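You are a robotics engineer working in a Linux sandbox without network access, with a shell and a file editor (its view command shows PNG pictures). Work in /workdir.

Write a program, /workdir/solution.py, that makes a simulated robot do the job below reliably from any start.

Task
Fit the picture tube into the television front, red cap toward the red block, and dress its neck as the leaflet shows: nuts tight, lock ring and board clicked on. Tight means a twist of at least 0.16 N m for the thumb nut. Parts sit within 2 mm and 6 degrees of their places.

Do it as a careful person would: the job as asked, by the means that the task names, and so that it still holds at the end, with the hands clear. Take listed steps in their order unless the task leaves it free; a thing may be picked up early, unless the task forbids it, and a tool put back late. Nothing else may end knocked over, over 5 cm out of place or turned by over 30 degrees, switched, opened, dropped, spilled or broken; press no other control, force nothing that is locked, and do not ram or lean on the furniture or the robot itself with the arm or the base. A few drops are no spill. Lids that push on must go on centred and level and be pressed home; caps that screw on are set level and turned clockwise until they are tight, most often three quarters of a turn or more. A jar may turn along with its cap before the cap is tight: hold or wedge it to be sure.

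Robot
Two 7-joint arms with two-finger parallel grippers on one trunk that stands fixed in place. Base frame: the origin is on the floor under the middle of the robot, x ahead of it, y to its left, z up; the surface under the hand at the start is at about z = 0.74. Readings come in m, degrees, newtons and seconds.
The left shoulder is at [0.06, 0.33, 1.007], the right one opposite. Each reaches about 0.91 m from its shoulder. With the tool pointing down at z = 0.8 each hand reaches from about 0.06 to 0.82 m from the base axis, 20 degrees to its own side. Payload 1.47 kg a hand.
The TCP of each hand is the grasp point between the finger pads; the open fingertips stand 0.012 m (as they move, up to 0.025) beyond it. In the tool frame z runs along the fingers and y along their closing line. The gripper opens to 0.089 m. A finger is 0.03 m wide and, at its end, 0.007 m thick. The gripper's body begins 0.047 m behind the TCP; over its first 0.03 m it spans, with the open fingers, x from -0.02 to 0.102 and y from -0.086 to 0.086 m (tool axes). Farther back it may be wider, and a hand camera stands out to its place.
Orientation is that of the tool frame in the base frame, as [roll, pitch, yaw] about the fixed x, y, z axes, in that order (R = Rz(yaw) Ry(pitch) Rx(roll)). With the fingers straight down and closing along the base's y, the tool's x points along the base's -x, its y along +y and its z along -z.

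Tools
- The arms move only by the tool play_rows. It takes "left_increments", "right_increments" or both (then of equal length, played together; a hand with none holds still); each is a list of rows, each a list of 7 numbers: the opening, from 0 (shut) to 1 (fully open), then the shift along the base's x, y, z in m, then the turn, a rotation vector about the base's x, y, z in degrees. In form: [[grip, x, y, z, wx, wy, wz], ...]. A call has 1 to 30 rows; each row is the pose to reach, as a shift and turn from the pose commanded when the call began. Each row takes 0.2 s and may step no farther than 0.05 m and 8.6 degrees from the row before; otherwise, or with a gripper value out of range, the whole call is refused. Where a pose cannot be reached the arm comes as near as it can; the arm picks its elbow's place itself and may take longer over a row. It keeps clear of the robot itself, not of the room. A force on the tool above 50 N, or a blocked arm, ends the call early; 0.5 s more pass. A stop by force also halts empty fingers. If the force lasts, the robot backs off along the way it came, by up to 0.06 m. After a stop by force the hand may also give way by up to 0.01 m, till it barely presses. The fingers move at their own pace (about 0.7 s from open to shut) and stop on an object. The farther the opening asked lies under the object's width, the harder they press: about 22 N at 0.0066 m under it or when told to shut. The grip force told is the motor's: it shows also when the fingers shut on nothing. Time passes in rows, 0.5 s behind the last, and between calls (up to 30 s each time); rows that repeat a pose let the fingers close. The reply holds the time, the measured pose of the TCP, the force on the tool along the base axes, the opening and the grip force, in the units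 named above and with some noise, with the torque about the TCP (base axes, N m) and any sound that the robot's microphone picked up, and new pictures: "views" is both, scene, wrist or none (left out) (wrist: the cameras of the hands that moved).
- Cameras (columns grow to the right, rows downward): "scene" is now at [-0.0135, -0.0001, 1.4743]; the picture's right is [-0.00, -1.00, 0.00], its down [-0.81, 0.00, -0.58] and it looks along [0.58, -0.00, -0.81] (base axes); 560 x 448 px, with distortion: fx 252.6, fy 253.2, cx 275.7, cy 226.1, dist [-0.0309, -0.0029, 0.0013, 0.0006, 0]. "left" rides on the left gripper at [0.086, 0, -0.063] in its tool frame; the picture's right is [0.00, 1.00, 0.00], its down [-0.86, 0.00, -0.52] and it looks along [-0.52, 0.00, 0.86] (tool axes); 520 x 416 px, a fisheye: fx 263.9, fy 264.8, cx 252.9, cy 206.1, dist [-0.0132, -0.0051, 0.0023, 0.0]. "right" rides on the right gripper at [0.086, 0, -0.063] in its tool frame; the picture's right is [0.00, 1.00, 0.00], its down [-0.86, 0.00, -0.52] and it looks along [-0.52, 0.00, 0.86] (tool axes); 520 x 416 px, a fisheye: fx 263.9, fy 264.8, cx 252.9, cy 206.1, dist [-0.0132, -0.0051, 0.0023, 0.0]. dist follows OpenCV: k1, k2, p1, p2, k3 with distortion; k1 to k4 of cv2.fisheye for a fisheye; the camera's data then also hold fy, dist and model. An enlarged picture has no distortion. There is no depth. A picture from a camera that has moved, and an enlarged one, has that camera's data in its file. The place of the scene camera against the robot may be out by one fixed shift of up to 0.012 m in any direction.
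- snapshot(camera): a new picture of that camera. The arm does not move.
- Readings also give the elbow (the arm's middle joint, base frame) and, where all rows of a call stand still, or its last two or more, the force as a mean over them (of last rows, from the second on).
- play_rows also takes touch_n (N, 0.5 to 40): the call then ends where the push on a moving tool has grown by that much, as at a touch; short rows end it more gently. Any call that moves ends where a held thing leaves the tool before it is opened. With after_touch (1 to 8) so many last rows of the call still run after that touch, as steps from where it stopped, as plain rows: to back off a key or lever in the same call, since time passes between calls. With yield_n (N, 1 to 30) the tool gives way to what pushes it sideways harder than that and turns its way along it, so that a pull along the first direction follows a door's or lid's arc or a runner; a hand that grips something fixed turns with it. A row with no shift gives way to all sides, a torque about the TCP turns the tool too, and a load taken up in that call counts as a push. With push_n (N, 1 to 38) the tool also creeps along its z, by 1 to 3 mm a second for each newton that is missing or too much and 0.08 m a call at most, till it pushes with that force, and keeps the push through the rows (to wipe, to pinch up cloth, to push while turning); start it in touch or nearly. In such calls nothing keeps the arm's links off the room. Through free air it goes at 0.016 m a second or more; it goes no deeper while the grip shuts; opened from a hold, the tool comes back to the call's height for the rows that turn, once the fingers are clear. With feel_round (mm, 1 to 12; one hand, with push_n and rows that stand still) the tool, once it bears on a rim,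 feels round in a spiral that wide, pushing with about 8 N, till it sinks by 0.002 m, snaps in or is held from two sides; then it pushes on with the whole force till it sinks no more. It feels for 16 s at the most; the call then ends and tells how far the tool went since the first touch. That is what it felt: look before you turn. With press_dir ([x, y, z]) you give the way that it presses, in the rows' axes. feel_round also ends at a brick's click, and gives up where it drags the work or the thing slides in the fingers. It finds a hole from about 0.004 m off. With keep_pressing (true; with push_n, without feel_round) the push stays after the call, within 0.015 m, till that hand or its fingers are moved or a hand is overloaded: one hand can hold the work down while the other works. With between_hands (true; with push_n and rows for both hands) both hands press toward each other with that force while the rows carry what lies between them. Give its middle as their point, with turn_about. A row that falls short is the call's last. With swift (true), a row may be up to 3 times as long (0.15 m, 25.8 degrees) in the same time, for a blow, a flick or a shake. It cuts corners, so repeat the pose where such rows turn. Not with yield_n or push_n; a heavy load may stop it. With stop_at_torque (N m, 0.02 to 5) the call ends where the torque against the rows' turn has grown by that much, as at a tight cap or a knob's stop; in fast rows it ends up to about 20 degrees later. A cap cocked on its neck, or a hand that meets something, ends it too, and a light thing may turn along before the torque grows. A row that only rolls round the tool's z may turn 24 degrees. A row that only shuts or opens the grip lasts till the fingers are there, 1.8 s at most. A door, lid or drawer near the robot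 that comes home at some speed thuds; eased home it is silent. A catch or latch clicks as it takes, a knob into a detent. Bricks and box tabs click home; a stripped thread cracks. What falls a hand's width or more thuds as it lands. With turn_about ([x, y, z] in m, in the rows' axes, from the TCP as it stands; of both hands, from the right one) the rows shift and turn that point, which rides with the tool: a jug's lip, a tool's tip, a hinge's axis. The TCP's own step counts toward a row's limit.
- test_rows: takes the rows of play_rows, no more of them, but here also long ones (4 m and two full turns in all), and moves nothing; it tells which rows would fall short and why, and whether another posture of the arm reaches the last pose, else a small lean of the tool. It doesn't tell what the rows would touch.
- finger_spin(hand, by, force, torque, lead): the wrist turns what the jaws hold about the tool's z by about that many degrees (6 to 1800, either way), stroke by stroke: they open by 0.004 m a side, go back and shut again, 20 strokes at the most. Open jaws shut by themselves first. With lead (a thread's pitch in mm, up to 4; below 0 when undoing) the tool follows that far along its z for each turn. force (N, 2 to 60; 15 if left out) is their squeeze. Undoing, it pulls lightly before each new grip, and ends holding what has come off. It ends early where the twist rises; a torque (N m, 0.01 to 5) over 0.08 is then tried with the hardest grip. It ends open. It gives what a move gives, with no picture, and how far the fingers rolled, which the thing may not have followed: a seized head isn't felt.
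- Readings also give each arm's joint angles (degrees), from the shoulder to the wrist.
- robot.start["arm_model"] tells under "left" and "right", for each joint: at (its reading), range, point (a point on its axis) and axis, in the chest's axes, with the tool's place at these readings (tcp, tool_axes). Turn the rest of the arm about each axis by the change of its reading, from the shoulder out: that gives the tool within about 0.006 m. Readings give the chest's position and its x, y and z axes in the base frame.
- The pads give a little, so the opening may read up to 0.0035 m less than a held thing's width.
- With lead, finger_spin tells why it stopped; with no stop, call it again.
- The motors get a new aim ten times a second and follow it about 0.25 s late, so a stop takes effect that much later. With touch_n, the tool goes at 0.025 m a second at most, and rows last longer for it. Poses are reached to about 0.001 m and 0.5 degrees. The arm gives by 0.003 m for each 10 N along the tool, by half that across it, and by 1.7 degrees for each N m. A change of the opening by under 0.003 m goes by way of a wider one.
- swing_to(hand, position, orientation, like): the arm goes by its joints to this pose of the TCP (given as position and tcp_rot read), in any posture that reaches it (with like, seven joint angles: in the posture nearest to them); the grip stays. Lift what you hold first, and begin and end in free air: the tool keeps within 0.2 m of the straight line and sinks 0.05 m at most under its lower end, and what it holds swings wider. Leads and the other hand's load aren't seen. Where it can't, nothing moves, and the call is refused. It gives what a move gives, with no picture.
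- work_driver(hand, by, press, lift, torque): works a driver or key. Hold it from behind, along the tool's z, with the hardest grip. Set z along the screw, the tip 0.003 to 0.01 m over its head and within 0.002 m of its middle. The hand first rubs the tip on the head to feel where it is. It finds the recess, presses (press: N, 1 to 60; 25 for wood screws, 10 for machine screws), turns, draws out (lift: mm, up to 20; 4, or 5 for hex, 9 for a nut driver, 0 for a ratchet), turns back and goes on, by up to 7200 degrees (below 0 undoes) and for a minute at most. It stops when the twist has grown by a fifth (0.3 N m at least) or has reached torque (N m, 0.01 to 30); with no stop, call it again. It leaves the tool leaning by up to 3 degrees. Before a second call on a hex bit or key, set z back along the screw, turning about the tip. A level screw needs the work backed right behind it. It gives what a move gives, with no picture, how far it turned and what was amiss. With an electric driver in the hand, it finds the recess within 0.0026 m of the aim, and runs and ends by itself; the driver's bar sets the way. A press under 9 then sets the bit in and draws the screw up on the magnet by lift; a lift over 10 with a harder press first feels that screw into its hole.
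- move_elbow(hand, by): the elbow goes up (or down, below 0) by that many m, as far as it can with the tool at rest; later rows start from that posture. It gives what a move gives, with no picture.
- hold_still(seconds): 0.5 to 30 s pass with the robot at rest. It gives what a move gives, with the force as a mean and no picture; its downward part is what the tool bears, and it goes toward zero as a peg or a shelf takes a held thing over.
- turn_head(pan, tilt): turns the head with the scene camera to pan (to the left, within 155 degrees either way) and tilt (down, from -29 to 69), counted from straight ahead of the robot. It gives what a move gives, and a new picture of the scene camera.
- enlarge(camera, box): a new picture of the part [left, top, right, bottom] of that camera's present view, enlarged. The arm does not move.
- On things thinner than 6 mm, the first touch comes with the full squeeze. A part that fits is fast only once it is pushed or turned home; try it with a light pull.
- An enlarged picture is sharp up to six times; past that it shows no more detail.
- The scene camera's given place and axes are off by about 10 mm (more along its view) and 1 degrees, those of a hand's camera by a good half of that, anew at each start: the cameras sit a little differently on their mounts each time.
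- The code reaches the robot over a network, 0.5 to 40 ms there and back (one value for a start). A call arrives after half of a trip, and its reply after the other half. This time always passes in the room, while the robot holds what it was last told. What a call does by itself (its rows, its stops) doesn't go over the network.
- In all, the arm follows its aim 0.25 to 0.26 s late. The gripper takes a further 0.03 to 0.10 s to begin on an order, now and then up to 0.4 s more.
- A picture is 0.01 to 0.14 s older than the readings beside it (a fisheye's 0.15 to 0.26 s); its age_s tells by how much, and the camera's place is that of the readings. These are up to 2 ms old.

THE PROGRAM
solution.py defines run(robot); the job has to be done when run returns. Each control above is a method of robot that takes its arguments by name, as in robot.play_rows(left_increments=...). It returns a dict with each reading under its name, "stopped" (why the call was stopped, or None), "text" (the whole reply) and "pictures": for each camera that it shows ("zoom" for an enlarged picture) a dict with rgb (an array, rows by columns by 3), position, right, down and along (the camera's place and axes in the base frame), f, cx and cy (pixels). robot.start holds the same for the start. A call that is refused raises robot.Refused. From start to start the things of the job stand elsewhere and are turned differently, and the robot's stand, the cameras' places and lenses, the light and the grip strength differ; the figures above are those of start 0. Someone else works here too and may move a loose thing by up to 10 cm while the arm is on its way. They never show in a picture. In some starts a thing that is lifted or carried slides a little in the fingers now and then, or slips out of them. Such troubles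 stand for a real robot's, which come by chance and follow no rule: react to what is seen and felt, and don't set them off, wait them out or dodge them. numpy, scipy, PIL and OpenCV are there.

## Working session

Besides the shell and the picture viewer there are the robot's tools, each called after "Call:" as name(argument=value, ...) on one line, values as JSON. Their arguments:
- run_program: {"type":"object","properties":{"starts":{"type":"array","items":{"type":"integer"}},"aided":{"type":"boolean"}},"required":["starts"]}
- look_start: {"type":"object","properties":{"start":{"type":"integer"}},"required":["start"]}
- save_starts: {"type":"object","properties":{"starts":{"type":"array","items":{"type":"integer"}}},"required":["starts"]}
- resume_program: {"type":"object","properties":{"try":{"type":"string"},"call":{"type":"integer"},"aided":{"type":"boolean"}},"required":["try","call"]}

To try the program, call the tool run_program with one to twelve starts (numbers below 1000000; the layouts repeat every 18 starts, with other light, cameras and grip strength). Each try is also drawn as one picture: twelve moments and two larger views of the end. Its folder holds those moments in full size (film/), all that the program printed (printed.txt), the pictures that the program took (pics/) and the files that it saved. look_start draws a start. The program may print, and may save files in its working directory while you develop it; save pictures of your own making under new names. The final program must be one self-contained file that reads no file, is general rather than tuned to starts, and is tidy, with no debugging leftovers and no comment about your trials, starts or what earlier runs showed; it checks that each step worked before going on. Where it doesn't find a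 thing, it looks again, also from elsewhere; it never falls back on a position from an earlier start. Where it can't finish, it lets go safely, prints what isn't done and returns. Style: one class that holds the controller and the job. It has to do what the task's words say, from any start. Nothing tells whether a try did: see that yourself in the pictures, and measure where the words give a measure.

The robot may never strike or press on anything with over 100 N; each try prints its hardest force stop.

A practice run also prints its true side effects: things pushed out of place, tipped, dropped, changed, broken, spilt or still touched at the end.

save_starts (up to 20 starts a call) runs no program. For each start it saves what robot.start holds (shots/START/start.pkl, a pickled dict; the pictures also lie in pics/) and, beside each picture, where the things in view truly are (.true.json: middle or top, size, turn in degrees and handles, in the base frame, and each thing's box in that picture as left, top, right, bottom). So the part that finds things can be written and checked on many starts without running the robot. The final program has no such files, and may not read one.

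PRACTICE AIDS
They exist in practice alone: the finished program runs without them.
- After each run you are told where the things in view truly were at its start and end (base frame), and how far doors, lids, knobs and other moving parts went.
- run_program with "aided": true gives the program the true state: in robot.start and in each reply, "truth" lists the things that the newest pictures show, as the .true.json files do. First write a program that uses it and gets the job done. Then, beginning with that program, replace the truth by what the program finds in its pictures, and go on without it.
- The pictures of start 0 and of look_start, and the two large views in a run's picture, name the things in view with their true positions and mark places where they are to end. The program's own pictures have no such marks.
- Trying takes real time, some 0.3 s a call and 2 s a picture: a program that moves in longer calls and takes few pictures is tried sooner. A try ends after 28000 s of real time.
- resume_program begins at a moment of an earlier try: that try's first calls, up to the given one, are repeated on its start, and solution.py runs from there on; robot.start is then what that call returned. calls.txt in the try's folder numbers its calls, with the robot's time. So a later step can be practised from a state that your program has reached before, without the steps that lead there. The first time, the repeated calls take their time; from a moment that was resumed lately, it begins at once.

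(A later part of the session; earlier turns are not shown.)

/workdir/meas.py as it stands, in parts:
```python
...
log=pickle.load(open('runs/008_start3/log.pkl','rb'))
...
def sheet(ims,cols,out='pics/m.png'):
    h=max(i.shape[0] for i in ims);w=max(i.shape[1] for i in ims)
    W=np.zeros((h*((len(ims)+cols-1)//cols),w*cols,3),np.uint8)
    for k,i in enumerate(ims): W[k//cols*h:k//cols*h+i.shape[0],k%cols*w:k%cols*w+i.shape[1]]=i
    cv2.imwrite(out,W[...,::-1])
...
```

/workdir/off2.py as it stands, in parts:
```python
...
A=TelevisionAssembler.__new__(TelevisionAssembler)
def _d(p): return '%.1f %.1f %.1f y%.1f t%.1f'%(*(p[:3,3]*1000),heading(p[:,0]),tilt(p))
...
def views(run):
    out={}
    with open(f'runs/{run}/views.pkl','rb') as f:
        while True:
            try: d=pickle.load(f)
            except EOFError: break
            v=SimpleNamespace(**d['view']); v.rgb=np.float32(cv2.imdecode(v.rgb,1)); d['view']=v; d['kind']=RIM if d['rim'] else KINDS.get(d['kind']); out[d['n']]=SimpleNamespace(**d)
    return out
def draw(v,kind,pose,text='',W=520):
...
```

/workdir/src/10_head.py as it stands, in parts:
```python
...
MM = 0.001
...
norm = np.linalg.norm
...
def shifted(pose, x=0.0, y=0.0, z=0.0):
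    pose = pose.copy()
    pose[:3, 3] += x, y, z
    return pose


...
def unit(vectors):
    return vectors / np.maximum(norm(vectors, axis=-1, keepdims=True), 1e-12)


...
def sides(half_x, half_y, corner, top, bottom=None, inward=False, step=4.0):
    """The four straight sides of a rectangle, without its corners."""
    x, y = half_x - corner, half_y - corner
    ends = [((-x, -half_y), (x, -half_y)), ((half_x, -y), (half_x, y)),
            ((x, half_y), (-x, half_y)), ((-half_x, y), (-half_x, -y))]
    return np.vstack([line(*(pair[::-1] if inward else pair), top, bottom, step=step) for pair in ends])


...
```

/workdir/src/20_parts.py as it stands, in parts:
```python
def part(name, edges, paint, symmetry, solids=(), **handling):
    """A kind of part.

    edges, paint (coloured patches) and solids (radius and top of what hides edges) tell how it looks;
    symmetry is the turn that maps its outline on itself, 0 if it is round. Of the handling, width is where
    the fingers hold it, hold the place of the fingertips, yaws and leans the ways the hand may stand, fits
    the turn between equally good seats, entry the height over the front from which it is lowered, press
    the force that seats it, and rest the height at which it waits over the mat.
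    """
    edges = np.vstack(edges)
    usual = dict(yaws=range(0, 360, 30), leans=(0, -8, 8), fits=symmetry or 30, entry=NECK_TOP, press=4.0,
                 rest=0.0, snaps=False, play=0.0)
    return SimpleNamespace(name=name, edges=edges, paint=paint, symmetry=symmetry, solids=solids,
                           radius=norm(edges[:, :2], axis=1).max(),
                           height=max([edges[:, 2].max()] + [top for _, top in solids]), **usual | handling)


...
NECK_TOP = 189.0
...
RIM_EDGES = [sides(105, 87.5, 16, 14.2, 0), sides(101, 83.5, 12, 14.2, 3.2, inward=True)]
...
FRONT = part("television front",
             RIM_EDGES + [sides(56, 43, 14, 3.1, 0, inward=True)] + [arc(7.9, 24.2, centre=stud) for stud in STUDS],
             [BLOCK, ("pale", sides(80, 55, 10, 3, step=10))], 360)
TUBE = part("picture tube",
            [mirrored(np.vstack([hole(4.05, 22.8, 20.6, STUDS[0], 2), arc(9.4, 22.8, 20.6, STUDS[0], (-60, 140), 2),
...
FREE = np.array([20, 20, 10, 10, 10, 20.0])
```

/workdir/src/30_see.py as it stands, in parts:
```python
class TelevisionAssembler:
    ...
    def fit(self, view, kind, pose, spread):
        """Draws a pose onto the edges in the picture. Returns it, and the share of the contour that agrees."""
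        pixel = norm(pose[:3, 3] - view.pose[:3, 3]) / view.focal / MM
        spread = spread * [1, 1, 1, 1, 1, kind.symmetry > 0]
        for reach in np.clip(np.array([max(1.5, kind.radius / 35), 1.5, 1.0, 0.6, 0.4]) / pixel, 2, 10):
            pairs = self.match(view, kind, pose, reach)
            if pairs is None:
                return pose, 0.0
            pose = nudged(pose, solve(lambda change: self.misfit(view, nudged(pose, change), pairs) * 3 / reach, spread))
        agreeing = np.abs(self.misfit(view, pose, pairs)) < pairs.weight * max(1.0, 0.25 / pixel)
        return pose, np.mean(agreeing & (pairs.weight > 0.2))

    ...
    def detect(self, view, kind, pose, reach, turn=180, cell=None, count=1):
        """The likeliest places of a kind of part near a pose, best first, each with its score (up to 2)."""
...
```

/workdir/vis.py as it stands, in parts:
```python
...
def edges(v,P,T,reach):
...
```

```bash
cd /workdir && cat src/50_job.py src/90_dev.py build.sh off2.py
```

```text
    # ---- Finding the things

    def set_up(self):
        """Finds the mat and the front, then each hand camera's true place on its mount, then the loose parts."""
        for hand in HANDS:
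            self.park(hand)
        view = self.overview()
        mask = cv2.morphologyEx(np.uint8(self.colours(view.rgb, 1)["mat"]), cv2.MORPH_OPEN, np.ones((7, 7)))
        outlines = cv2.findContours(mask, cv2.RETR_EXTERNAL, cv2.CHAIN_APPROX_SIMPLE)[0]
        if not outlines:
            raise RuntimeError("the mat is not to be seen")
        pixels = cv2.boxPoints(cv2.minAreaRect(max(outlines, key=cv2.contourArea)))
        rays = np.c_[pixels - view.centre, np.full(4, view.focal)] * (view.pose[2, 3] - TABLE) / view.focal
        self.mat = apply(view.pose, rays)[:, :2]
        self.front = self.search(view, FRONT, 1)[0].pose
        seen_at = self.front[:3, 3].copy()
        self.survey(view)
        self.calibrate("right")
        self.scene_shift = self.front[:3, 3] - seen_at
        self.mat += self.scene_shift[:2]
        for thing in self.loose:
            thing.pose = shifted(thing.pose, *self.scene_shift)
        self.calibrate("left")

    def search(self, view, kind, count):
        """Up to count loose parts of a kind that a view of the mat and its surroundings shows."""
        middle = frame(*self.mat.mean(0), self.front[2, 3] + kind.rest * MM)
        found = self.detect(view, kind, middle, np.ptp(self.mat, axis=0) / 2 / MM + 120, count=count + 5)
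        taken = [project(view, (self.front @ seat)[:3, 3]) for fitted, seat in self.fitted if fitted is kind]
        self.note_search(view, kind, found)
        return [SimpleNamespace(kind=kind, pose=pose) for pose, score in found if score > 0.9
                and all(norm(project(view, pose[:3, 3]) - pixel) > 15 for pixel in taken)][:count]

    def survey(self, view):
        kinds = [kind for kind, _ in self.todo]
        self.loose = [thing for kind in {kind.name: kind for kind in kinds}.values()
                      for thing in self.search(view, kind, sum(other is kind for other in kinds))]

    def find(self, kind):
        """A loose part of that kind."""
        for attempt in range(2):
            things = [thing for thing in self.loose if thing.kind is kind]
            if things:
                return things[0]
            if attempt == 0:
                for hand in HANDS:
                    self.park(hand)
                self.survey(self.overview())
        raise RuntimeError(f"the {kind.name} is not to be found")

    def calibrate(self, hand):
        """Looks at the front from four sides and solves for the camera's mount and the front's pose together."""
        for _ in range(3):
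            sightings, guess = [], self.front
            for twist, lean in ((0, -22), (-100, 0), (100, 0), (20, 0)):
                yaw = heading(guess[:3, 3] - self.shoulder[hand]) + twist
                self.go(hand, self.within_reach(hand, frame(*guess[:3, 3], yaw, lean) @ frame(z=0.225) @ FLIP, 20))
                reach = 15 if sightings else 45
                view = self.photograph(hand, apply(guess, FRONT.edges[:, :3] * MM), reach)
                pose = self.measure(view, FRONT, guess, reach + 15)
                if pose is not None:
                    pose = self.fit(view, FRONT, pose, FREE)[0]
                    sightings.append((view, self.match(view, FRONT, pose, 2)))
                    guess = frame(*pose[:3, 3], heading(pose[:, 0]))

            def mounted(change):
                return nudged(self.mount[hand], change[:6])

            def errors(change):
                return 3 * np.concatenate([
                    self.misfit(view, view.pose @ inv(view.tool @ mounted(change)) @ nudged(guess, change[6:]), pairs)
                    for view, pairs in sightings])

            self.front = guess
            if len(sightings) == 4:
                change = solve(errors, np.array([10, 10, 10, 1, 1, 1, 20, 20, 10, 0, 0, 5.0]), 15)
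                self.note_calibration(hand, change, errors(change) / 3, nudged(guess, change[6:]))
                if np.mean(np.abs(errors(change)) < 3) > 0.85:
                    self.mount[hand], self.front = mounted(change), nudged(guess, change[6:])
                    return
        raise RuntimeError(f"the {hand} camera gives no clear view of the front")

    def track_front(self, hand, near=(0, 0)):
        """Measures the front anew by the stretch of its rim near a place in it: it slides easily."""
        rim = RIM.edges[norm(RIM.edges[:, :2] - near, axis=1) < 135, :3]
        for reach, turn in ((12, 8), (110, 45)):
            view = self.photograph(hand, apply(self.front, rim * MM), reach)
            pose = self.measure(view, RIM, self.front, reach, turn, 0.3)
            if pose is not None:
                level = frame(*pose[:2, 3], self.front[2, 3], heading(pose[:, 0]))
                self.front = self.fit(view, RIM, level, LEVEL)[0]
                return
        raise RuntimeError("the television front is not to be seen")

    def measure_neck(self, hand):
        """Finds where the tube stands in the front; its ears have some play on the studs."""
        seat, offsets = frame(z=STEPS[0][1][2] * MM), []
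        for twist in (-45, 45):
            yaw = heading(self.front[:3, 3] - self.shoulder[hand]) + twist
            self.go(hand, self.within_reach(hand, frame(*self.front[:3, 3] + 0.235 * UP, yaw) @ FLIP))
            view = self.photograph(hand, apply(self.front, RIM.edges[:, :3] * MM), 15)
            front = self.measure(view, RIM, self.front, 15, 10)
            if front is not None:
                self.front = self.fit(view, RIM, frame(*front[:2, 3], self.front[2, 3], heading(front[:, 0])), LEVEL)[0]
                tube, share = self.fit(view, TUBE, self.front @ seat, LEVEL)
                offsets += [(inv(self.front @ seat) @ tube)[:3, 3] / MM] if share > 0.4 else []
        if not offsets:
            raise RuntimeError("the tube is not to be seen in the front")
        self.note_neck(offsets)
        self.neck = np.mean(offsets, axis=0)

    # ---- Handling a part

    def approach(self, thing, seats):
        """Brings a hand over a thing and measures it there. Returns the planned move, or None if it is gone."""
        kind, seen_by = thing.kind, None
        for _ in range(4):
            move = self.plan(thing, seats)
            above = self.above(thing, move)
            distance, angle = gap(self.aim[move.hand], above)
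            if seen_by == move.hand and distance < 22 and angle < 25:
                return move
            self.opening[move.hand] = kind.width + 16
            self.go(move.hand, above)
            pose = self.look(move.hand, kind, thing.pose, 28)
            if pose is None:
                self.loose = [other for other in self.loose if other is not thing]
                return None
            thing.pose, seen_by = pose, move.hand
        return None

    def above(self, thing, move):
        """The pose from which the hand sees a thing well, with the fingertips over it and over the neck it is on."""
        kind = thing.kind
        top = thing.pose[2, 3] + (kind.height + 25) * MM
        if self.fitted and norm(thing.pose[:2, 3] - self.front[:2, 3]) < 0.03:
            top = max(top, self.front[2, 3] + (NECK_TOP + 12) * MM)
        return self.within_reach(move.hand, shifted(thing.pose @ move.grip, z=top - thing.pose[2, 3] - kind.hold[2] * MM))

    def holds(self, hand, kind):
        return -4 < self.width(hand) - kind.width < 2.5

    def pick(self, thing, move):
        """Grips a thing and lifts it clear. Returns whether it is in the hand."""
        hand, kind = move.hand, thing.kind
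        goal, above = thing.pose @ move.grip, self.above(thing, move)
        self.move(hand, above)
        self.move(hand, shifted(goal, z=(kind.height - kind.hold[2] + 4) * MM), 5.0, rest=1)
        self.descend(hand, [shifted(goal, z=(kind.height - kind.hold[2] + 1) * MM), goal], 4.0)
        if gap(self.tool(hand), goal)[0] < 2.5:
            self.set_grip(hand, 0)
            if self.holds(hand, kind):
                self.load = SimpleNamespace(hand=hand, thing=thing, pose=inv(move.grip))
                self.load.pose[[0, 2], 3] = (inv(self.tool(hand)) @ thing.pose)[[0, 2], 3]
                self.move(hand, self.within_reach(hand, shifted(goal, z=min(above[2, 3] - goal[2, 3], 0.04))), 6.0)
                if self.holds(hand, kind):
                    return True
        self.release(hand, kind, above)
        return False

    def release(self, hand, kind, above):
        self.load = None
        self.set_grip(hand, kind.width + 16)
        start = self.aim[hand]
        straight = shifted(start, z=max(0.0, above[2, 3] - start[2, 3]) * 0.6)
        self.play(hand, between(start, straight, 12.0) + between(straight, above, 12.0) + [above] * 3)

    def check_load(self):
        """Measures how the part sits in the fingers. Returns whether it can be fitted as it sits."""
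        hand, kind = self.load.hand, self.load.thing.kind
        if not self.holds(hand, kind):
            return False
        tool = self.tool(hand)
        pose = self.look(hand, kind, tool @ self.load.pose, 9, 12, 0.2)
        if pose is None:
            return False
        self.note_load(self.load.pose, inv(tool) @ pose)
        self.load.pose = inv(tool) @ pose
        return True

    def set_down(self, spot=None):
        """Puts the load on the mat, at a free spot nearby if none is given."""
        hand, thing, grip = self.load.hand, self.load.thing, inv(self.load.pose)
        if spot is None:
            boxes, obstacles = self.hand_boxes(thing.kind.width + 16), self.obstacles(thing)
            spots = (free @ frame(yaw=yaw) for free in self.free_spots(thing, self.tool(hand)[:2, 3])
                     for yaw in range(0, 360, thing.kind.fits))
            spot = next((each for each in spots if self.strain(hand, each @ grip, boxes, obstacles, 10) < 1), None)
        if spot is not None and not self.travel(hand, shifted(spot @ grip, z=0.02)):
            self.descend(hand, [shifted(spot @ grip, z=-0.004)], 3.0)
        thing.pose = self.tool(hand) @ self.load.pose
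        thing.pose = frame(*thing.pose[:2, 3], self.front[2, 3], heading(thing.pose[:, 0]))
        self.release(hand, thing.kind, self.above(thing, SimpleNamespace(hand=hand, grip=grip)))

    def insert(self, seat):
        """Lowers the load onto its seat and presses it home. Returns whether it got there."""
        hand, kind = self.load.hand, self.load.thing.kind
        height = seat[2, 3] / MM

        def tool_at(level, aside=0.0):
            return self.front @ shifted(seat, 0, aside * MM, (level - height) * MM) @ inv(self.load.pose)

        def hover():
            return self.within_reach(hand, tool_at(kind.entry + HOVER), 4)

        self.travel(hand, hover())
        for _ in range(4):
            if not self.check_load():
                return False
            self.track_front(hand, seat[:2, 3] / MM)
            if gap(self.aim[hand], hover())[0] > 8:
                self.travel(hand, hover())
                continue
            self.move(hand, hover(), 4.0)
            self.move(hand, self.within_reach(hand, tool_at(kind.entry + 3), 4), 2.5, rest=2)
            if kind is COIL:
                way = [tool_at(level, -1.2) for level in (140, height + 12)]
            else:
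                way = [tool_at(kind.entry + 1.5)]
            self.clicked = False
            overshoot = 0 if height == LOWEST_RING else 2 + 0.35 * kind.press
            self.descend(hand, way + [tool_at(height - overshoot)], kind.press)
            left = (inv(self.front @ seat) @ self.tool(hand) @ self.load.pose)[2, 3] / MM
            self.note_insert(kind, left)
            if self.holds(hand, kind) and (self.clicked if kind.snaps else left < 1.5):
                return True
            self.play(hand, between(self.aim[hand], tool_at(kind.entry - 30 if kind is COIL else kind.entry), 5.0))
            self.move(hand, hover(), 5.0, rest=3)
        return False

    def tighten(self, hand, grip_pose):
        """Turns the nut in the fingers down its stud, stroke by stroke. Returns whether it came tight."""
        boxes, obstacles = self.hand_boxes(NUT.width + 10), self.obstacles()

        def turned(angle, down=0.0):
            return shifted(grip_pose @ frame(yaw=-angle), z=-down * MM)

        def last_free(way):
            angle = 0
            while (abs(self.twist(hand, grip_pose) + angle + way) < 155
                   and self.room(turned(angle + way, 5), boxes, obstacles)[0] > 5):
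                angle += way
            return angle

        first, last = last_free(30), last_free(-30)
        first = min(first, last + 210)
        angle, total, snug, tight = 0, 0.0, False, 0
        while tight < 2 and total < 9 * 360 and first > last:
            down = min(0.3 + total / 360, 5.3)
            self.opening[hand] = NUT.width + 10
            self.play(hand, [self.aim[hand]] + between(self.aim[hand], turned(first, down), 2.0, 22.0, first - angle),
                      swift=True)
            self.aim[hand] = self.tool(hand)
            self.opening[hand] = 0
            span = min(first - last, 60) if snug else first - last
            stroke = between(turned(first, down), turned(first - span, down), turn=3.0 if snug else 8.0, spin=-span)
            stopped = self.play(hand, [self.aim[hand], turned(first, down)] + stroke,
                                stop_at_torque=0.22 if snug else 0.12)
            torque = abs(self.state[f"{hand}_moment"][2])
            angle = first - span / 2 + wrap(heading(self.tool(hand)[:, 0]) - heading(turned(first - span / 2)[:, 0]))
            total += first - angle
            self.note_stroke(first, angle, total, stopped, torque)
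            if not self.holds(hand, NUT):
                return False
            tight += snug and (bool(stopped) or torque > 0.2)
            snug = bool(stopped) or torque > 0.1
        return tight == 2

    def install(self, kind, place):
        """Brings one part of a kind to its place in the front, and checks that it sits there."""
        place = np.add(place, self.neck)
        seat = frame(*place * MM)
        released = shifted(seat, z=max(0.0, LOWEST_RING - place[2]) * MM) if kind.rest else seat
        seats = [released @ frame(yaw=yaw) for yaw in range(0, 360, kind.fits)]
        for _ in range(8):
            thing = self.find(kind)
            move = self.approach(thing, seats)
            if move is None or not self.pick(thing, move):
                continue
            hand = move.hand
            if move.seat is None:
                self.set_down(move.goal)
                continue
            if not self.insert(move.seat):
                if self.holds(hand, kind):
                    self.set_down()
                else:
                    self.load = None
                    self.loose = [other for other in self.loose if other is not thing]
                continue
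            grip = inv(self.load.pose)
            thing.pose = self.front @ shifted(move.seat, z=seat[2, 3] - released[2, 3])
            if kind is NUT:
                self.loose = [other for other in self.loose if other is not thing]
                if not self.tighten(hand, self.front @ move.seat @ grip):
                    raise RuntimeError("a thumb nut does not come tight")
                thing.pose = shifted(thing.pose, z=(NUT_DOWN - place[2]) * MM)
                self.load = None
                self.release(hand, kind, shifted(self.aim[hand], z=0.04))
            else:
                self.release(hand, kind, self.above(thing, SimpleNamespace(hand=hand, grip=grip)))
            pose = self.look(hand, kind, thing.pose, 6, 15, 0.2)
            self.note_placed(thing.pose, pose)
            self.loose = [other for other in self.loose if other is not thing]
            self.fitted.append((kind, inv(self.front) @ thing.pose))
            return hand
        raise RuntimeError(f"the {kind.name} does not go into its place")

    def run(self):
        try:
            self.set_up()
            while self.todo:
                kind, place = self.todo[0]
                hand = self.install(kind, place)
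                self.todo.pop(0)
                if kind is NUT and self.todo[0][0] is not NUT:
                    self.measure_neck(hand)
        except (RuntimeError, self.robot.Refused) as problem:
            print(f"Stopped: {problem}. Not done: {', '.join(kind.name for kind, _ in self.todo)}.")
            if self.load:
                self.set_down()
        for hand in HANDS:
            self.park(hand)


def run(robot):
    TelevisionAssembler(robot).run()


# ======== development only ========
import pickle, time, traceback, os
def _d(p): return '%.1f %.1f %.1f y%.1f t%.1f'%(*(p[:3,3]*1000),heading(p[:,0]),tilt(p))
def _r(a,b):
    q=inv(a)@b; return '(%.2f %.2f %.2f y%.1f t%.1f)'%(*(q[:3,3]*1000),heading(q[:,0]),tilt(q))
class Dev(TelevisionAssembler):
    n=0
    def p(s,*a): print('%6.1f'%s.state['t'],*a,flush=True)
    def note(s,view,kind,guess,score,kept,ks,free,fs,pose):
        s.n+=1
        s.p('  see#%d'%s.n,kind.name,'sc %.2f'%score,'kept',_r(guess,kept),'%.2f'%ks,'free',_r(kept,free),'%.2f'%fs,'FREE' if pose is free else '','@',_d(pose))
        v=dict(vars(view)); v['rgb']=cv2.imencode('.png',np.uint8(view.rgb+.5))[1]
        with open('views.pkl','ab') as f: pickle.dump(dict(n=s.n,view=v,kind=kind.name,rim=kind is RIM,guess=guess,pose=pose,t=s.state['t'],held=bool(s.load)),f)
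    def note_search(s,view,kind,found):
        s.p('  search',kind.name,' | '.join('%.2f %.0f %.0f'%(sc,*p[:2,3]*1000) for p,sc in found[:6]))
        if view.tool is None and not hasattr(view,'saved'):
            view.saved=1; cv2.imwrite('top_%d.jpg'%s.state['t'],view.rgb[...,::-1])
    def note_calibration(s,hand,c,e,front): s.p('calib',hand,np.round(c[:6],2),'rms %.2f in %.2f'%(np.median(abs(e))*1.48,np.mean(abs(e)<1)),_d(front))
    def note_neck(s,o): s.p('neck',np.round(o,2).tolist())
    def note_load(s,a,b): s.p('  load change',_r(a,b),'w %.1f'%s.width(s.load.hand),'F',s.state[s.load.hand+'_finger_force'])
    def note_insert(s,k,left): s.p('  insert',k.name,'left %.2f'%left,'clicked',s.clicked)
    def note_stroke(s,a,b,t,st,tq):
        if st or tq>0.07: s.p('  stroke %.0f->%.0f total %.0f'%(a,b,t),bool(st),tq)
    def note_placed(s,a,b): s.p('  PLACED',None if b is None else _r(a,b))
    def plan(s,thing,seats):
        t=time.process_time(); m=super().plan(thing,seats)
        s.p('plan',thing.kind.name,m.hand,'cost %.2f'%m.cost,'tw %.0f>%.0f'%(s.twist(m.hand,thing.pose@m.grip),s.twist(m.hand,m.goal@m.grip)),'lean %.0f'%tilt(m.grip),'RELAY '+_d(m.goal) if m.seat is None else '','%.1fs'%(time.process_time()-t)); return m
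    def play(s,hand,poses,**o):
        r=super().play(hand,poses,**o); st=s.state; e=(s.tool(hand)[:3,3]-poses[-1][:3,3])*1000
        line='%s n%d %s at %s err %s F %s M %s w %.1f J7 %.0f %s %s'%(hand,len(poses),o or '',_d(s.tool(hand)),np.round(e,1),st[hand+'_force'],st[hand+'_moment'],s.width(hand),st[hand+'_joint angles'][6],st.get('heard') or '',(r or '')[:110])
        with open('moves.txt','a') as f: f.write('%6.1f %s\n'%(st['t'],line))
        if st.get('heard') or (r and 'asked' not in r): s.p('  !!',line)
        return r
    def install(s,kind,place):
        s.p('=====',kind.name,place); return super().install(kind,place)
def run(robot):
    d=Dev(robot)
    if 'ONLY' in globals(): ONLY(d)
    try: d.run()
    except Exception: traceback.print_exc()
    d.p('end; cpu %.0f'%time.process_time())
#!/bin/sh
cd /workdir && cat src/10_head.py src/20_parts.py src/30_see.py src/40_move.py src/50_job.py src/90_dev.py $1 > solution.py && python -m py_compile solution.py
import pickle,sys,time,numpy as np,cv2
from meas import sheet
exec(''.join(open('src/'+f).read() for f in['10_head.py','20_parts.py','30_see.py','40_move.py','50_job.py']))
np.set_printoptions(precision=2,suppress=True,linewidth=200)
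A=TelevisionAssembler.__new__(TelevisionAssembler)
def _d(p): return '%.1f %.1f %.1f y%.1f t%.1f'%(*(p[:3,3]*1000),heading(p[:,0]),tilt(p))
def _r(a,b):
    q=inv(a)@b; return '(%.2f %.2f %.2f y%.1f t%.1f)'%(*(q[:3,3]*1000),heading(q[:,0]),tilt(q))
def note(view,kind,guess,score,kept,ks,free,fs,pose): print('   ',kind.name,'sc %.2f'%score,'kept',_r(guess,kept),'%.2f'%ks,'free',_r(kept,free),'%.2f'%fs,'FREE' if pose is free else '','@',_d(pose))
A.note=note
KINDS={k.name:k for k in[FRONT,TUBE,NUT,COIL,YOKE,*MAGNETS,SPACER,LOCK,BOARD]}
def views(run):
    out={}
    with open(f'runs/{run}/views.pkl','rb') as f:
        while True:
            try: d=pickle.load(f)
            except EOFError: break
            v=SimpleNamespace(**d['view']); v.rgb=np.float32(cv2.imdecode(v.rgb,1)); d['view']=v; d['kind']=RIM if d['rim'] else KINDS.get(d['kind']); out[d['n']]=SimpleNamespace(**d)
    return out
def draw(v,kind,pose,text='',W=520):
    S=W/max(v.rgb.shape[:2])
    im=cv2.resize(np.uint8(255*(v.rgb/255)**0.7),None,fx=S,fy=S,interpolation=cv2.INTER_AREA)
    m=A.match(v,kind,pose,2.5) if pose is not None and kind is not None else None
    if m is not None:
        for q,o,w in zip(project(v,apply(pose,m.points)),m.offset,m.weight):
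            q=(q+0.5)*S-0.5
            cv2.circle(im,(int(q[0]*16),int(q[1]*16)),16,(0,255,0) if abs(o)<1.2 and w>0.2 else (255,0,255),-1,cv2.LINE_AA,4)
    cv2.putText(im,text,(5,18),0,0.55,(255,255,0),2)
    return im
if __name__=='__main__':
    W=int(sys.argv[1]); ims=[]
    for a in sys.argv[2:]:
        run,idx=a.split(':'); V=views(run)
        for part_ in idx.split(','):
            lo,*hi=map(int,part_.split('-'))
            for i in range(lo,(hi or [lo])[0]+1): ims.append(draw(V[i].view,V[i].kind,V[i].pose,f'{run[4:]} {i}',W))
    sheet(ims,1560//W)
```

```bash
cd /workdir && ls runs/016_start3 && cat runs/016_start3/printed.txt | tail -30 && python off2.py 780 016_start3:1-4 && sed -n 1,30p meas.py
```

```text
calls.txt
film
film.png
moves.txt
pics
printed.txt
solution.py
top_13.jpg
views.pkl
  13.7   search television front 1.45 458 22 | 0.80 311 573 | 0.80 726 -209 | 0.77 280 -539 | 0.76 678 48 | 0.75 689 253
[ WARN:0@20.134] global loadsave.cpp:1063 imwrite_ Unsupported depth image for selected encoder is fallbacked to CV_8U.
  13.7   search picture tube 1.30 493 294 | 0.75 350 -327 | 0.74 326 27 | 0.62 364 -155 | 0.56 655 -193 | 0.43 536 -408
  13.7   search thumb nut 1.78 340 264 | 1.74 341 327 | 1.73 350 199 | 1.72 341 391 | 0.95 450 532 | 0.80 435 607
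  13.7   search coil 1.60 559 -414 | 1.02 501 309 | 0.97 463 22 | 0.97 689 -248 | 0.96 283 -392 | 0.86 471 447
  13.7   search yoke 1.17 533 -206 | 0.74 499 104 | 0.71 489 -65 | 0.67 401 -65 | 0.66 715 94 | 0.66 721 -221
  13.7   search purple ring 1.76 406 -318 | 1.73 329 -245 | 0.76 328 -316 | 0.76 408 -172 | 0.75 404 -391 | 0.73 331 -172
  13.7   search red ring 1.76 328 -316 | 1.76 408 -172 | 0.76 406 -318 | 0.76 394 24 | 0.75 404 -391 | 0.74 329 -245
  13.7   search blue ring 1.75 404 -391 | 1.72 331 -172 | 0.85 738 594 | 0.76 406 -318 | 0.76 328 -316 | 0.76 408 -172
  13.7   search spacer 1.83 406 -245 | 0.88 457 551 | 0.72 448 611 | 0.68 447 580 | 0.68 328 -316 | 0.68 406 -318
  13.7   search lock ring 1.41 326 -391 | 1.16 397 -242 | 0.98 482 340 | 0.96 397 -170 | 0.91 338 325 | 0.91 340 388
  13.7   search board 1.46 437 436 | 0.80 401 102 | 0.80 397 -63 | 0.79 450 -63 | 0.79 454 104 | 0.78 736 116
  36.9   see#1 television front sc 1.45 kept (5.73 11.91 0.00 y3.5 t0.0) 0.57 free (1.22 -0.14 2.12 y0.1 t1.1) 0.69 FREE @ 469.3 14.5 742.1 y-90.0 t1.1
  43.2   see#2 television front sc 1.54 kept (1.44 -6.80 0.00 y-0.1 t0.0) 0.38 free (0.07 0.06 -1.03 y-0.0 t1.2) 0.49 FREE @ 462.5 13.0 741.1 y-90.2 t1.2
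  50.6   see#3 television front sc 1.49 kept (-2.84 -5.11 0.00 y-0.1 t0.0) 0.43 free (0.31 -1.93 1.71 y-0.1 t1.1) 0.46 FREE @ 462.3 17.0 743.8 y-90.2 t1.1
  55.3   see#4 television front sc 1.54 kept (-4.52 -0.68 0.00 y-0.2 t0.0) 0.41 free (0.67 1.72 5.20 y0.1 t0.4) 0.45 FREE @ 470.3 18.3 747.3 y-90.1 t0.4
  59.3   see#5 television front sc 1.51 kept (-0.61 -0.80 0.00 y-0.1 t0.0) 0.63 free (0.35 0.31 -0.43 y0.1 t1.3) 0.65  @ 468.5 15.1 742.1 y-90.1 t0.0
  65.0   see#6 television front sc 1.55 kept (1.74 -6.32 0.00 y-0.1 t0.0) 0.39 free (0.08 0.03 -0.55 y-0.0 t1.1) 0.49 FREE @ 462.5 12.9 741.1 y-90.2 t1.1
  72.7   see#7 television front sc 1.51 kept (-2.80 -4.43 0.00 y-0.1 t0.0) 0.47 free (0.39 -1.93 2.28 y-0.1 t1.2) 0.46  @ 464.4 17.6 741.7 y-90.2 t0.0
  77.1   see#8 television front sc 1.54 kept (0.44 -0.37 0.00 y-0.1 t0.0) 0.46 free (-0.07 -1.28 -0.82 y0.0 t0.7) 0.55 FREE @ 467.2 14.4 740.9 y-90.1 t0.7
  81.1   see#9 television front sc 1.49 kept (-1.29 1.92 0.00 y0.0 t0.0) 0.58 free (0.86 0.23 0.79 y0.1 t1.4) 0.64 FREE @ 469.3 14.8 741.6 y-90.0 t1.4
  87.0   see#10 television front sc 1.56 kept (1.85 -6.96 0.00 y-0.1 t0.0) 0.38 free (0.08 0.02 -0.82 y-0.0 t1.1) 0.48 FREE @ 462.4 12.9 740.8 y-90.2 t1.1
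  94.7   see#11 television front sc 1.50 kept (-2.67 -4.83 0.00 y-0.2 t0.0) 0.46 free (0.34 -1.94 2.00 y-0.1 t1.3) 0.45  @ 464.5 17.5 741.7 y-90.2 t0.0
  99.1   see#12 television front sc 1.56 kept (0.34 -1.24 0.00 y-0.2 t0.0) 0.40 free (-0.04 -1.09 -0.92 y0.0 t0.8) 0.53 FREE @ 467.0 14.5 740.7 y-90.2 t0.8
Stopped: the right camera gives no clear view of the front. Not done: picture tube, thumb nut, thumb nut, thumb nut, thumb nut, coil, yoke, purple ring, purple ring, red ring, red ring, blue ring, blue ring, spacer, lock ring, board.
 104.9 end; cpu 32
import pickle,sys
from vis import *
log=pickle.load(open('runs/008_start3/log.pkl','rb'))
def calib():
    h='left';z=0.767;P0=[0.34,0.245,0.767]
    L=[l for l in log if l['tag']=='nut:left']
    V=[View(l['pic'],np.load('corr3_'+h+'.npy')) for l in L]
    obs=[]
    for v in V:
        x=np.r_[P0[:2],0.0034,0.0113]
        def mod(x): return np.vstack([circle(x[2],z,48,x[:2]),circle(x[3],z,96,x[:2])])
        for reach in(10,6,4,4):
            M=mod(x); e,n,w=edges(v,M[:,:3],M[:,3:],reach)
            r=least_squares(lambda x:((v.project(mod(x)[:,:3])-e)*n).sum(1),x,x_scale=1e-3,loss='soft_l1'); x=r.x
        obs.append(v.project(np.r_[x[:2],z]))
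    def cen(x):
        return np.array([v.set(x[:6]).at(o,x[8])[:2]-x[6:8] for v,o in zip(V,obs)])
    r=least_squares(lambda x:np.r_[cen(x).ravel()/1e-4,x[:3]/0.005,x[3:6]/0.01,(x[8]-0.767)/0.0003],np.r_[np.zeros(6),P0],x_scale=1e-3)
    print(np.round(r.x[:3]*1000,2),np.round(np.degrees(r.x[3:6]),2),np.round(r.x[6:],5)); print(np.round(cen(r.x)*1000,2).T)
    np.save('corr3_left',r.x[:6])
def get(tag):
    l=[l for l in log if l['tag'].split(':')[0]==tag][0]
    return View(l['pic'],np.load('corr3_'+l['tag'].split(':')[1]+'.npy'))
def plane(v,o,a,b,half,step,title='',N=760,vo=0):
    g=np.linspace(-half,half,N)/1000; X,Y=np.meshgrid(g,-g)
    P=np.array(o)+X[...,None]*np.array(a)+(Y[...,None]+vo/1000)*np.array(b)
    im=v.sample(v.project(P)); im=(255*(im/255.)**0.7).astype(np.uint8).copy(); ov=im.copy()
    for k in range(-int((half+abs(vo))//step),int((half+abs(vo))//step)+1):
        u=int(round((k*step+half)/(2*half)*(N-1))); w=int(round((half-k*step+vo)/(2*half)*(N-1)))
        cv2.line(ov,(u,0),(u,N),(255,0,255),1); cv2.line(ov,(0,w),(N,w),(255,0,255),1)
```

View /workdir/pics/m.png

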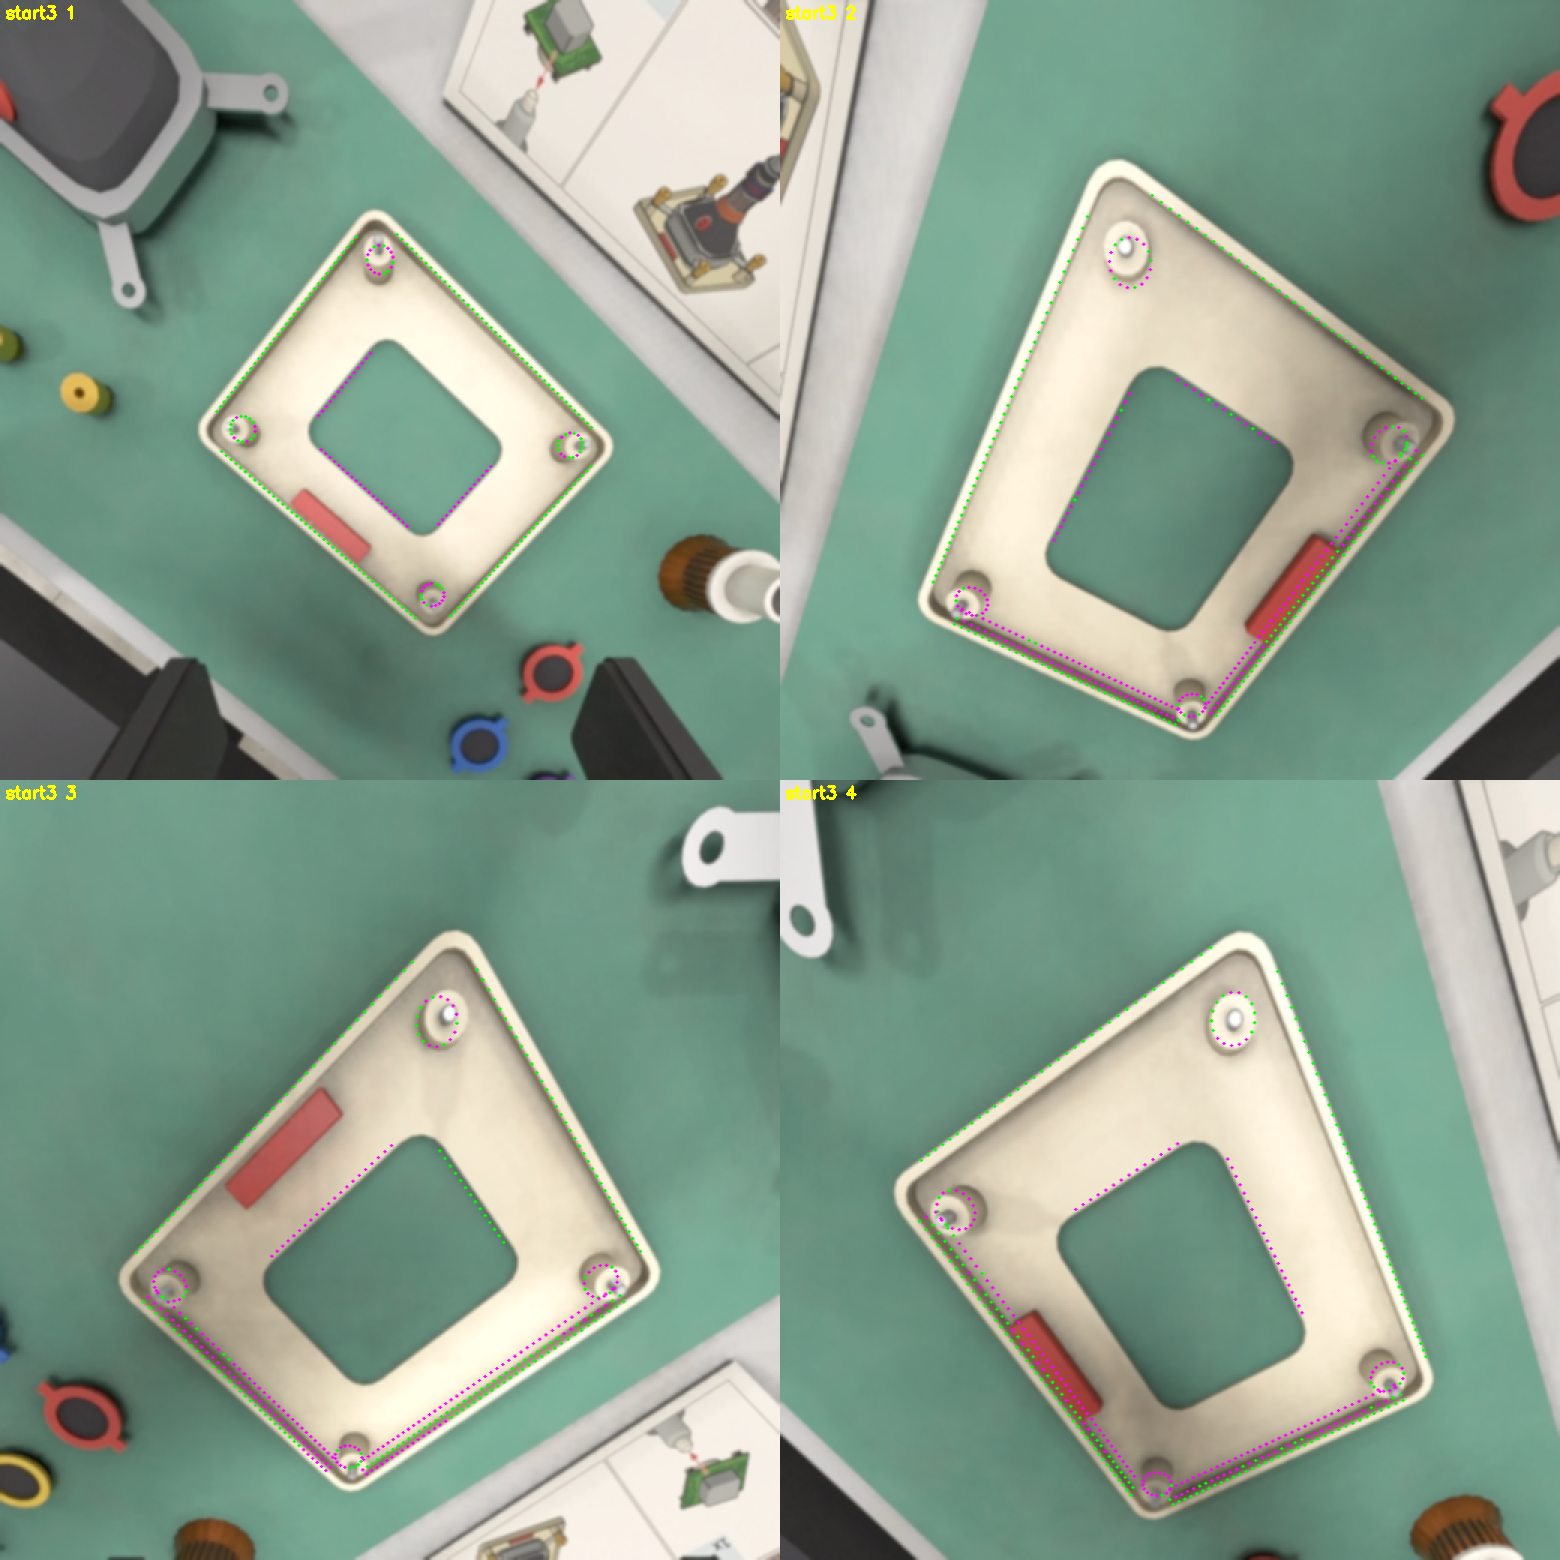

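```bash
cd /workdir && cat > t3.py <<'EOF'
from off2 import *
V=views('016_start3'); ims=[]
for i in range(1,5):
    d=V[i]; v=d.view
    t=time.time()
    pose=A.detect(v,FRONT,d.guess,60)[0][0]
    t1=time.time()
    ray=unit(v.pose[:3,3]-pose[:3,3])
    res=[A.fit(v,FRONT,A.fit(v,FRONT,shifted(pose,*ray*k*MM),FREE)[0],FREE) for k in range(-24,25,6)]
    print(i,' '.join('%.2f'%r[1] for r in res),'%.1f %.1f'%(t1-t,time.time()-t1))
    p,s=max(res,key=lambda r:r[1]); print(_d(p))
    ims.append(draw(v,FRONT,p,str(i),780))
sheet(ims,2)
EOF
python t3.py
```

```text
1 0.40 0.53 0.56 0.56 0.64 0.51 0.51 0.62 0.61 0.4 0.9Traceback (most recent call last):
  File "/workdir/t3.py", line 11, in <module>
    p,s=max(res,key=lambda r:r[1]); print(_d(p))
                                          ^^
NameError: name '_d' is not defined. Did you mean: 'd'?
```

View /workdir/pics/m.png

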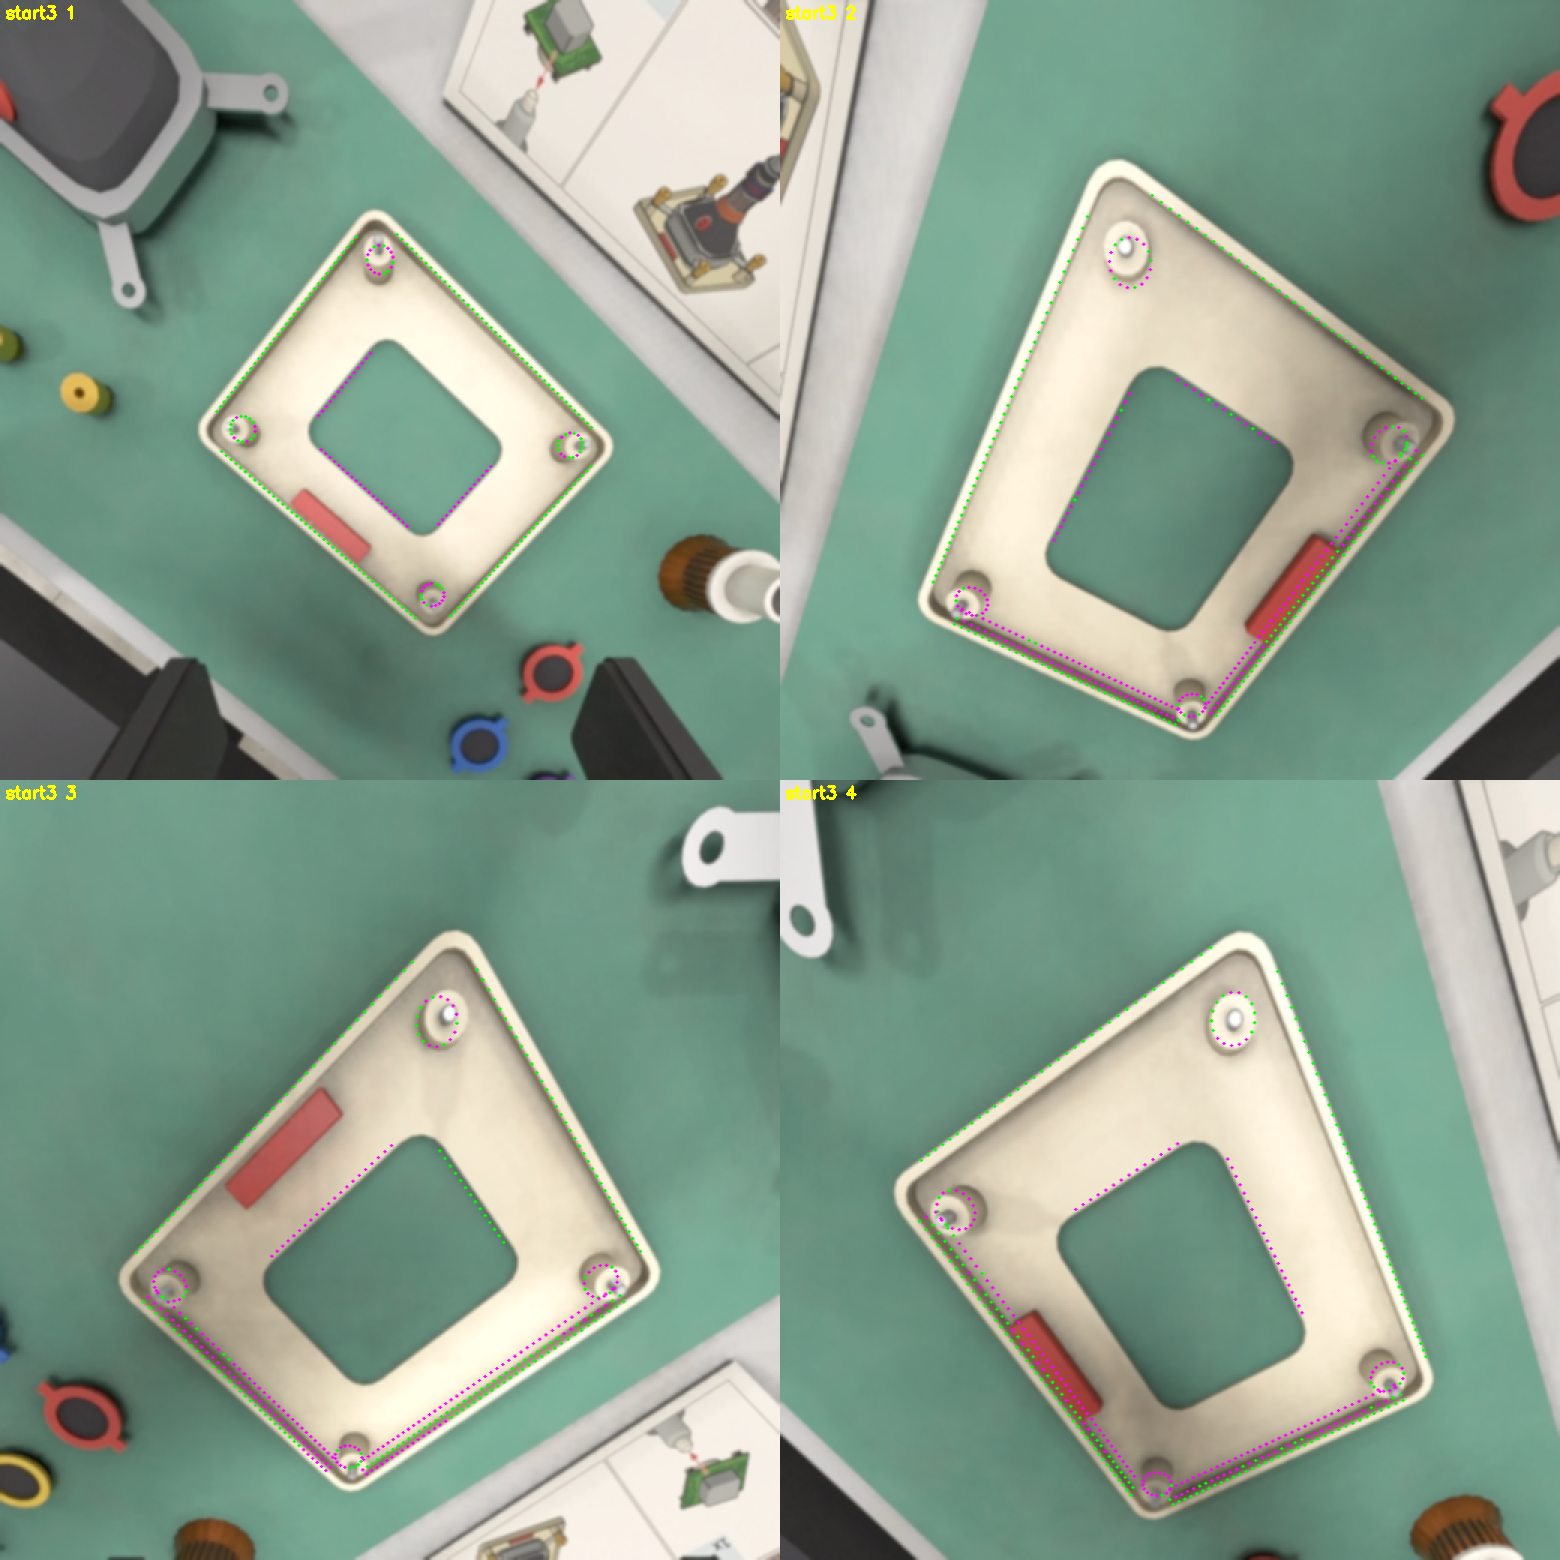

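```bash
cd /workdir && cat > t3.py <<'EOF'
from off2 import *
from off2 import _d,_r
OUT=part("o",[RIM_EDGES[0], sides(56, 43, 14, 3.1, 0, inward=True)],[],360)
def sil(view):
    tone=np.log(view.rgb+10)
    green=400*np.clip(tone[...,1]-tone[...,0],0.12,0.4)
    return SimpleNamespace(**vars(view)|{"rgb":np.dstack([green]*3)})
V=views('016_start3'); ims=[]
for i in range(1,5):
    d=V[i]; v=d.view
    t=time.time()
    pose=A.detect(v,FRONT,d.guess,60)[0][0]
    s_=sil(v)
    for k in range(3):
        pose,s=A.fit(s_,OUT,pose,FREE); print(i,'%.2f'%s,_d(pose))
    p,s=A.fit(v,FRONT,pose,FREE)
    print('   ',s,_d(p))
    ims.append(draw(v if i>1 else s_,FRONT,p,str(i),600))
sheet(ims,2)
EOF
python t3.py
```

```text
1 0.31 463.7 14.5 744.9 y-90.2 t1.6
1 0.31 463.7 14.5 744.9 y-90.2 t1.5
1 0.31 463.7 14.5 744.9 y-90.2 t1.6
    0.65 464.8 14.4 742.1 y-90.1 t1.0
2 0.72 464.7 10.5 761.9 y-89.8 t5.4
2 0.82 465.4 9.6 756.4 y-90.1 t0.2
2 0.82 465.4 9.6 756.4 y-90.1 t0.2
    0.9550827423167849 465.0 10.1 753.3 y-90.2 t0.4
3 0.72 463.3 18.2 761.7 y-90.4 t4.8
3 0.73 463.1 18.2 761.6 y-90.5 t4.8
3 0.74 463.1 18.2 761.5 y-90.5 t4.7
    0.9574468085106383 463.1 19.4 753.2 y-90.2 t0.3
4 0.30 462.4 15.6 742.3 y-89.9 t0.6
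4 0.30 462.4 15.6 742.3 y-90.0 t0.6
4 0.30 462.4 15.6 742.3 y-89.9 t0.6
    0.6430260047281324 464.7 14.6 743.1 y-90.2 t0.9
```

```bash
cd /workdir && python - <<'EOF'
import re
s=open('src/30_see.py').read()
s=s.replace('''        for reach in np.clip(np.array([max(1.5, kind.radius / 35), 1.5, 1.0, 0.6, 0.4]) / pixel, 2, 10):''',
'''        for reach in np.clip(np.array(kind.reaches) / pixel, 2, 10 if kind.paint else 40):''')
open('src/30_see.py','w').write(s)
s=open('src/20_parts.py').read()
s=s.replace('''    edges = np.vstack(edges)
    usual = dict(yaws=range(0, 360, 30), leans=(0, -8, 8), fits=symmetry or 30, entry=NECK_TOP, press=4.0,
                 rest=0.0, snaps=False, play=0.0)
    return SimpleNamespace(name=name, edges=edges, paint=paint, symmetry=symmetry, solids=solids,
                           radius=norm(edges[:, :2], axis=1).max(),
''','''    edges = np.vstack(edges)
    radius = norm(edges[:, :2], axis=1).max()
    usual = dict(yaws=range(0, 360, 30), leans=(0, -8, 8), fits=symmetry or 30, entry=NECK_TOP, press=4.0,
                 rest=0.0, snaps=False, play=0.0, reaches=(max(1.5, radius / 35), 1.5, 1.0, 0.6, 0.4))
    return SimpleNamespace(name=name, edges=edges, paint=paint, symmetry=symmetry, solids=solids, radius=radius,
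''')
s=s.replace('''TUBE = part("picture tube",''','''SILHOUETTE = part("television front", [sides(105, 87.5, 16, 14.2), sides(56, 43, 14, 1.5)], [], 360,
                  reaches=(16, 12, 8, 5, 3))
TUBE = part("picture tube",''')
open('src/20_parts.py','w').write(s)
EOF
sed -i 's/^OUT=.*/OUT=SILHOUETTE/; s/range(3)/range(1)/' t3.py; python t3.py
```

```text
1 0.70 466.9 13.8 758.7 y-90.1 t0.3
    1.0 467.8 14.1 754.8 y-90.1 t0.2
2 0.70 465.4 9.7 756.2 y-90.1 t0.1
    0.9550827423167849 465.0 10.1 753.3 y-90.2 t0.4
3 0.70 462.5 19.7 756.3 y-90.2 t0.2
    0.9574468085106383 463.1 19.4 753.2 y-90.2 t0.3
4 0.70 469.5 18.1 756.1 y-90.1 t0.5
    0.9527186761229315 469.2 17.7 753.3 y-90.2 t0.3
```

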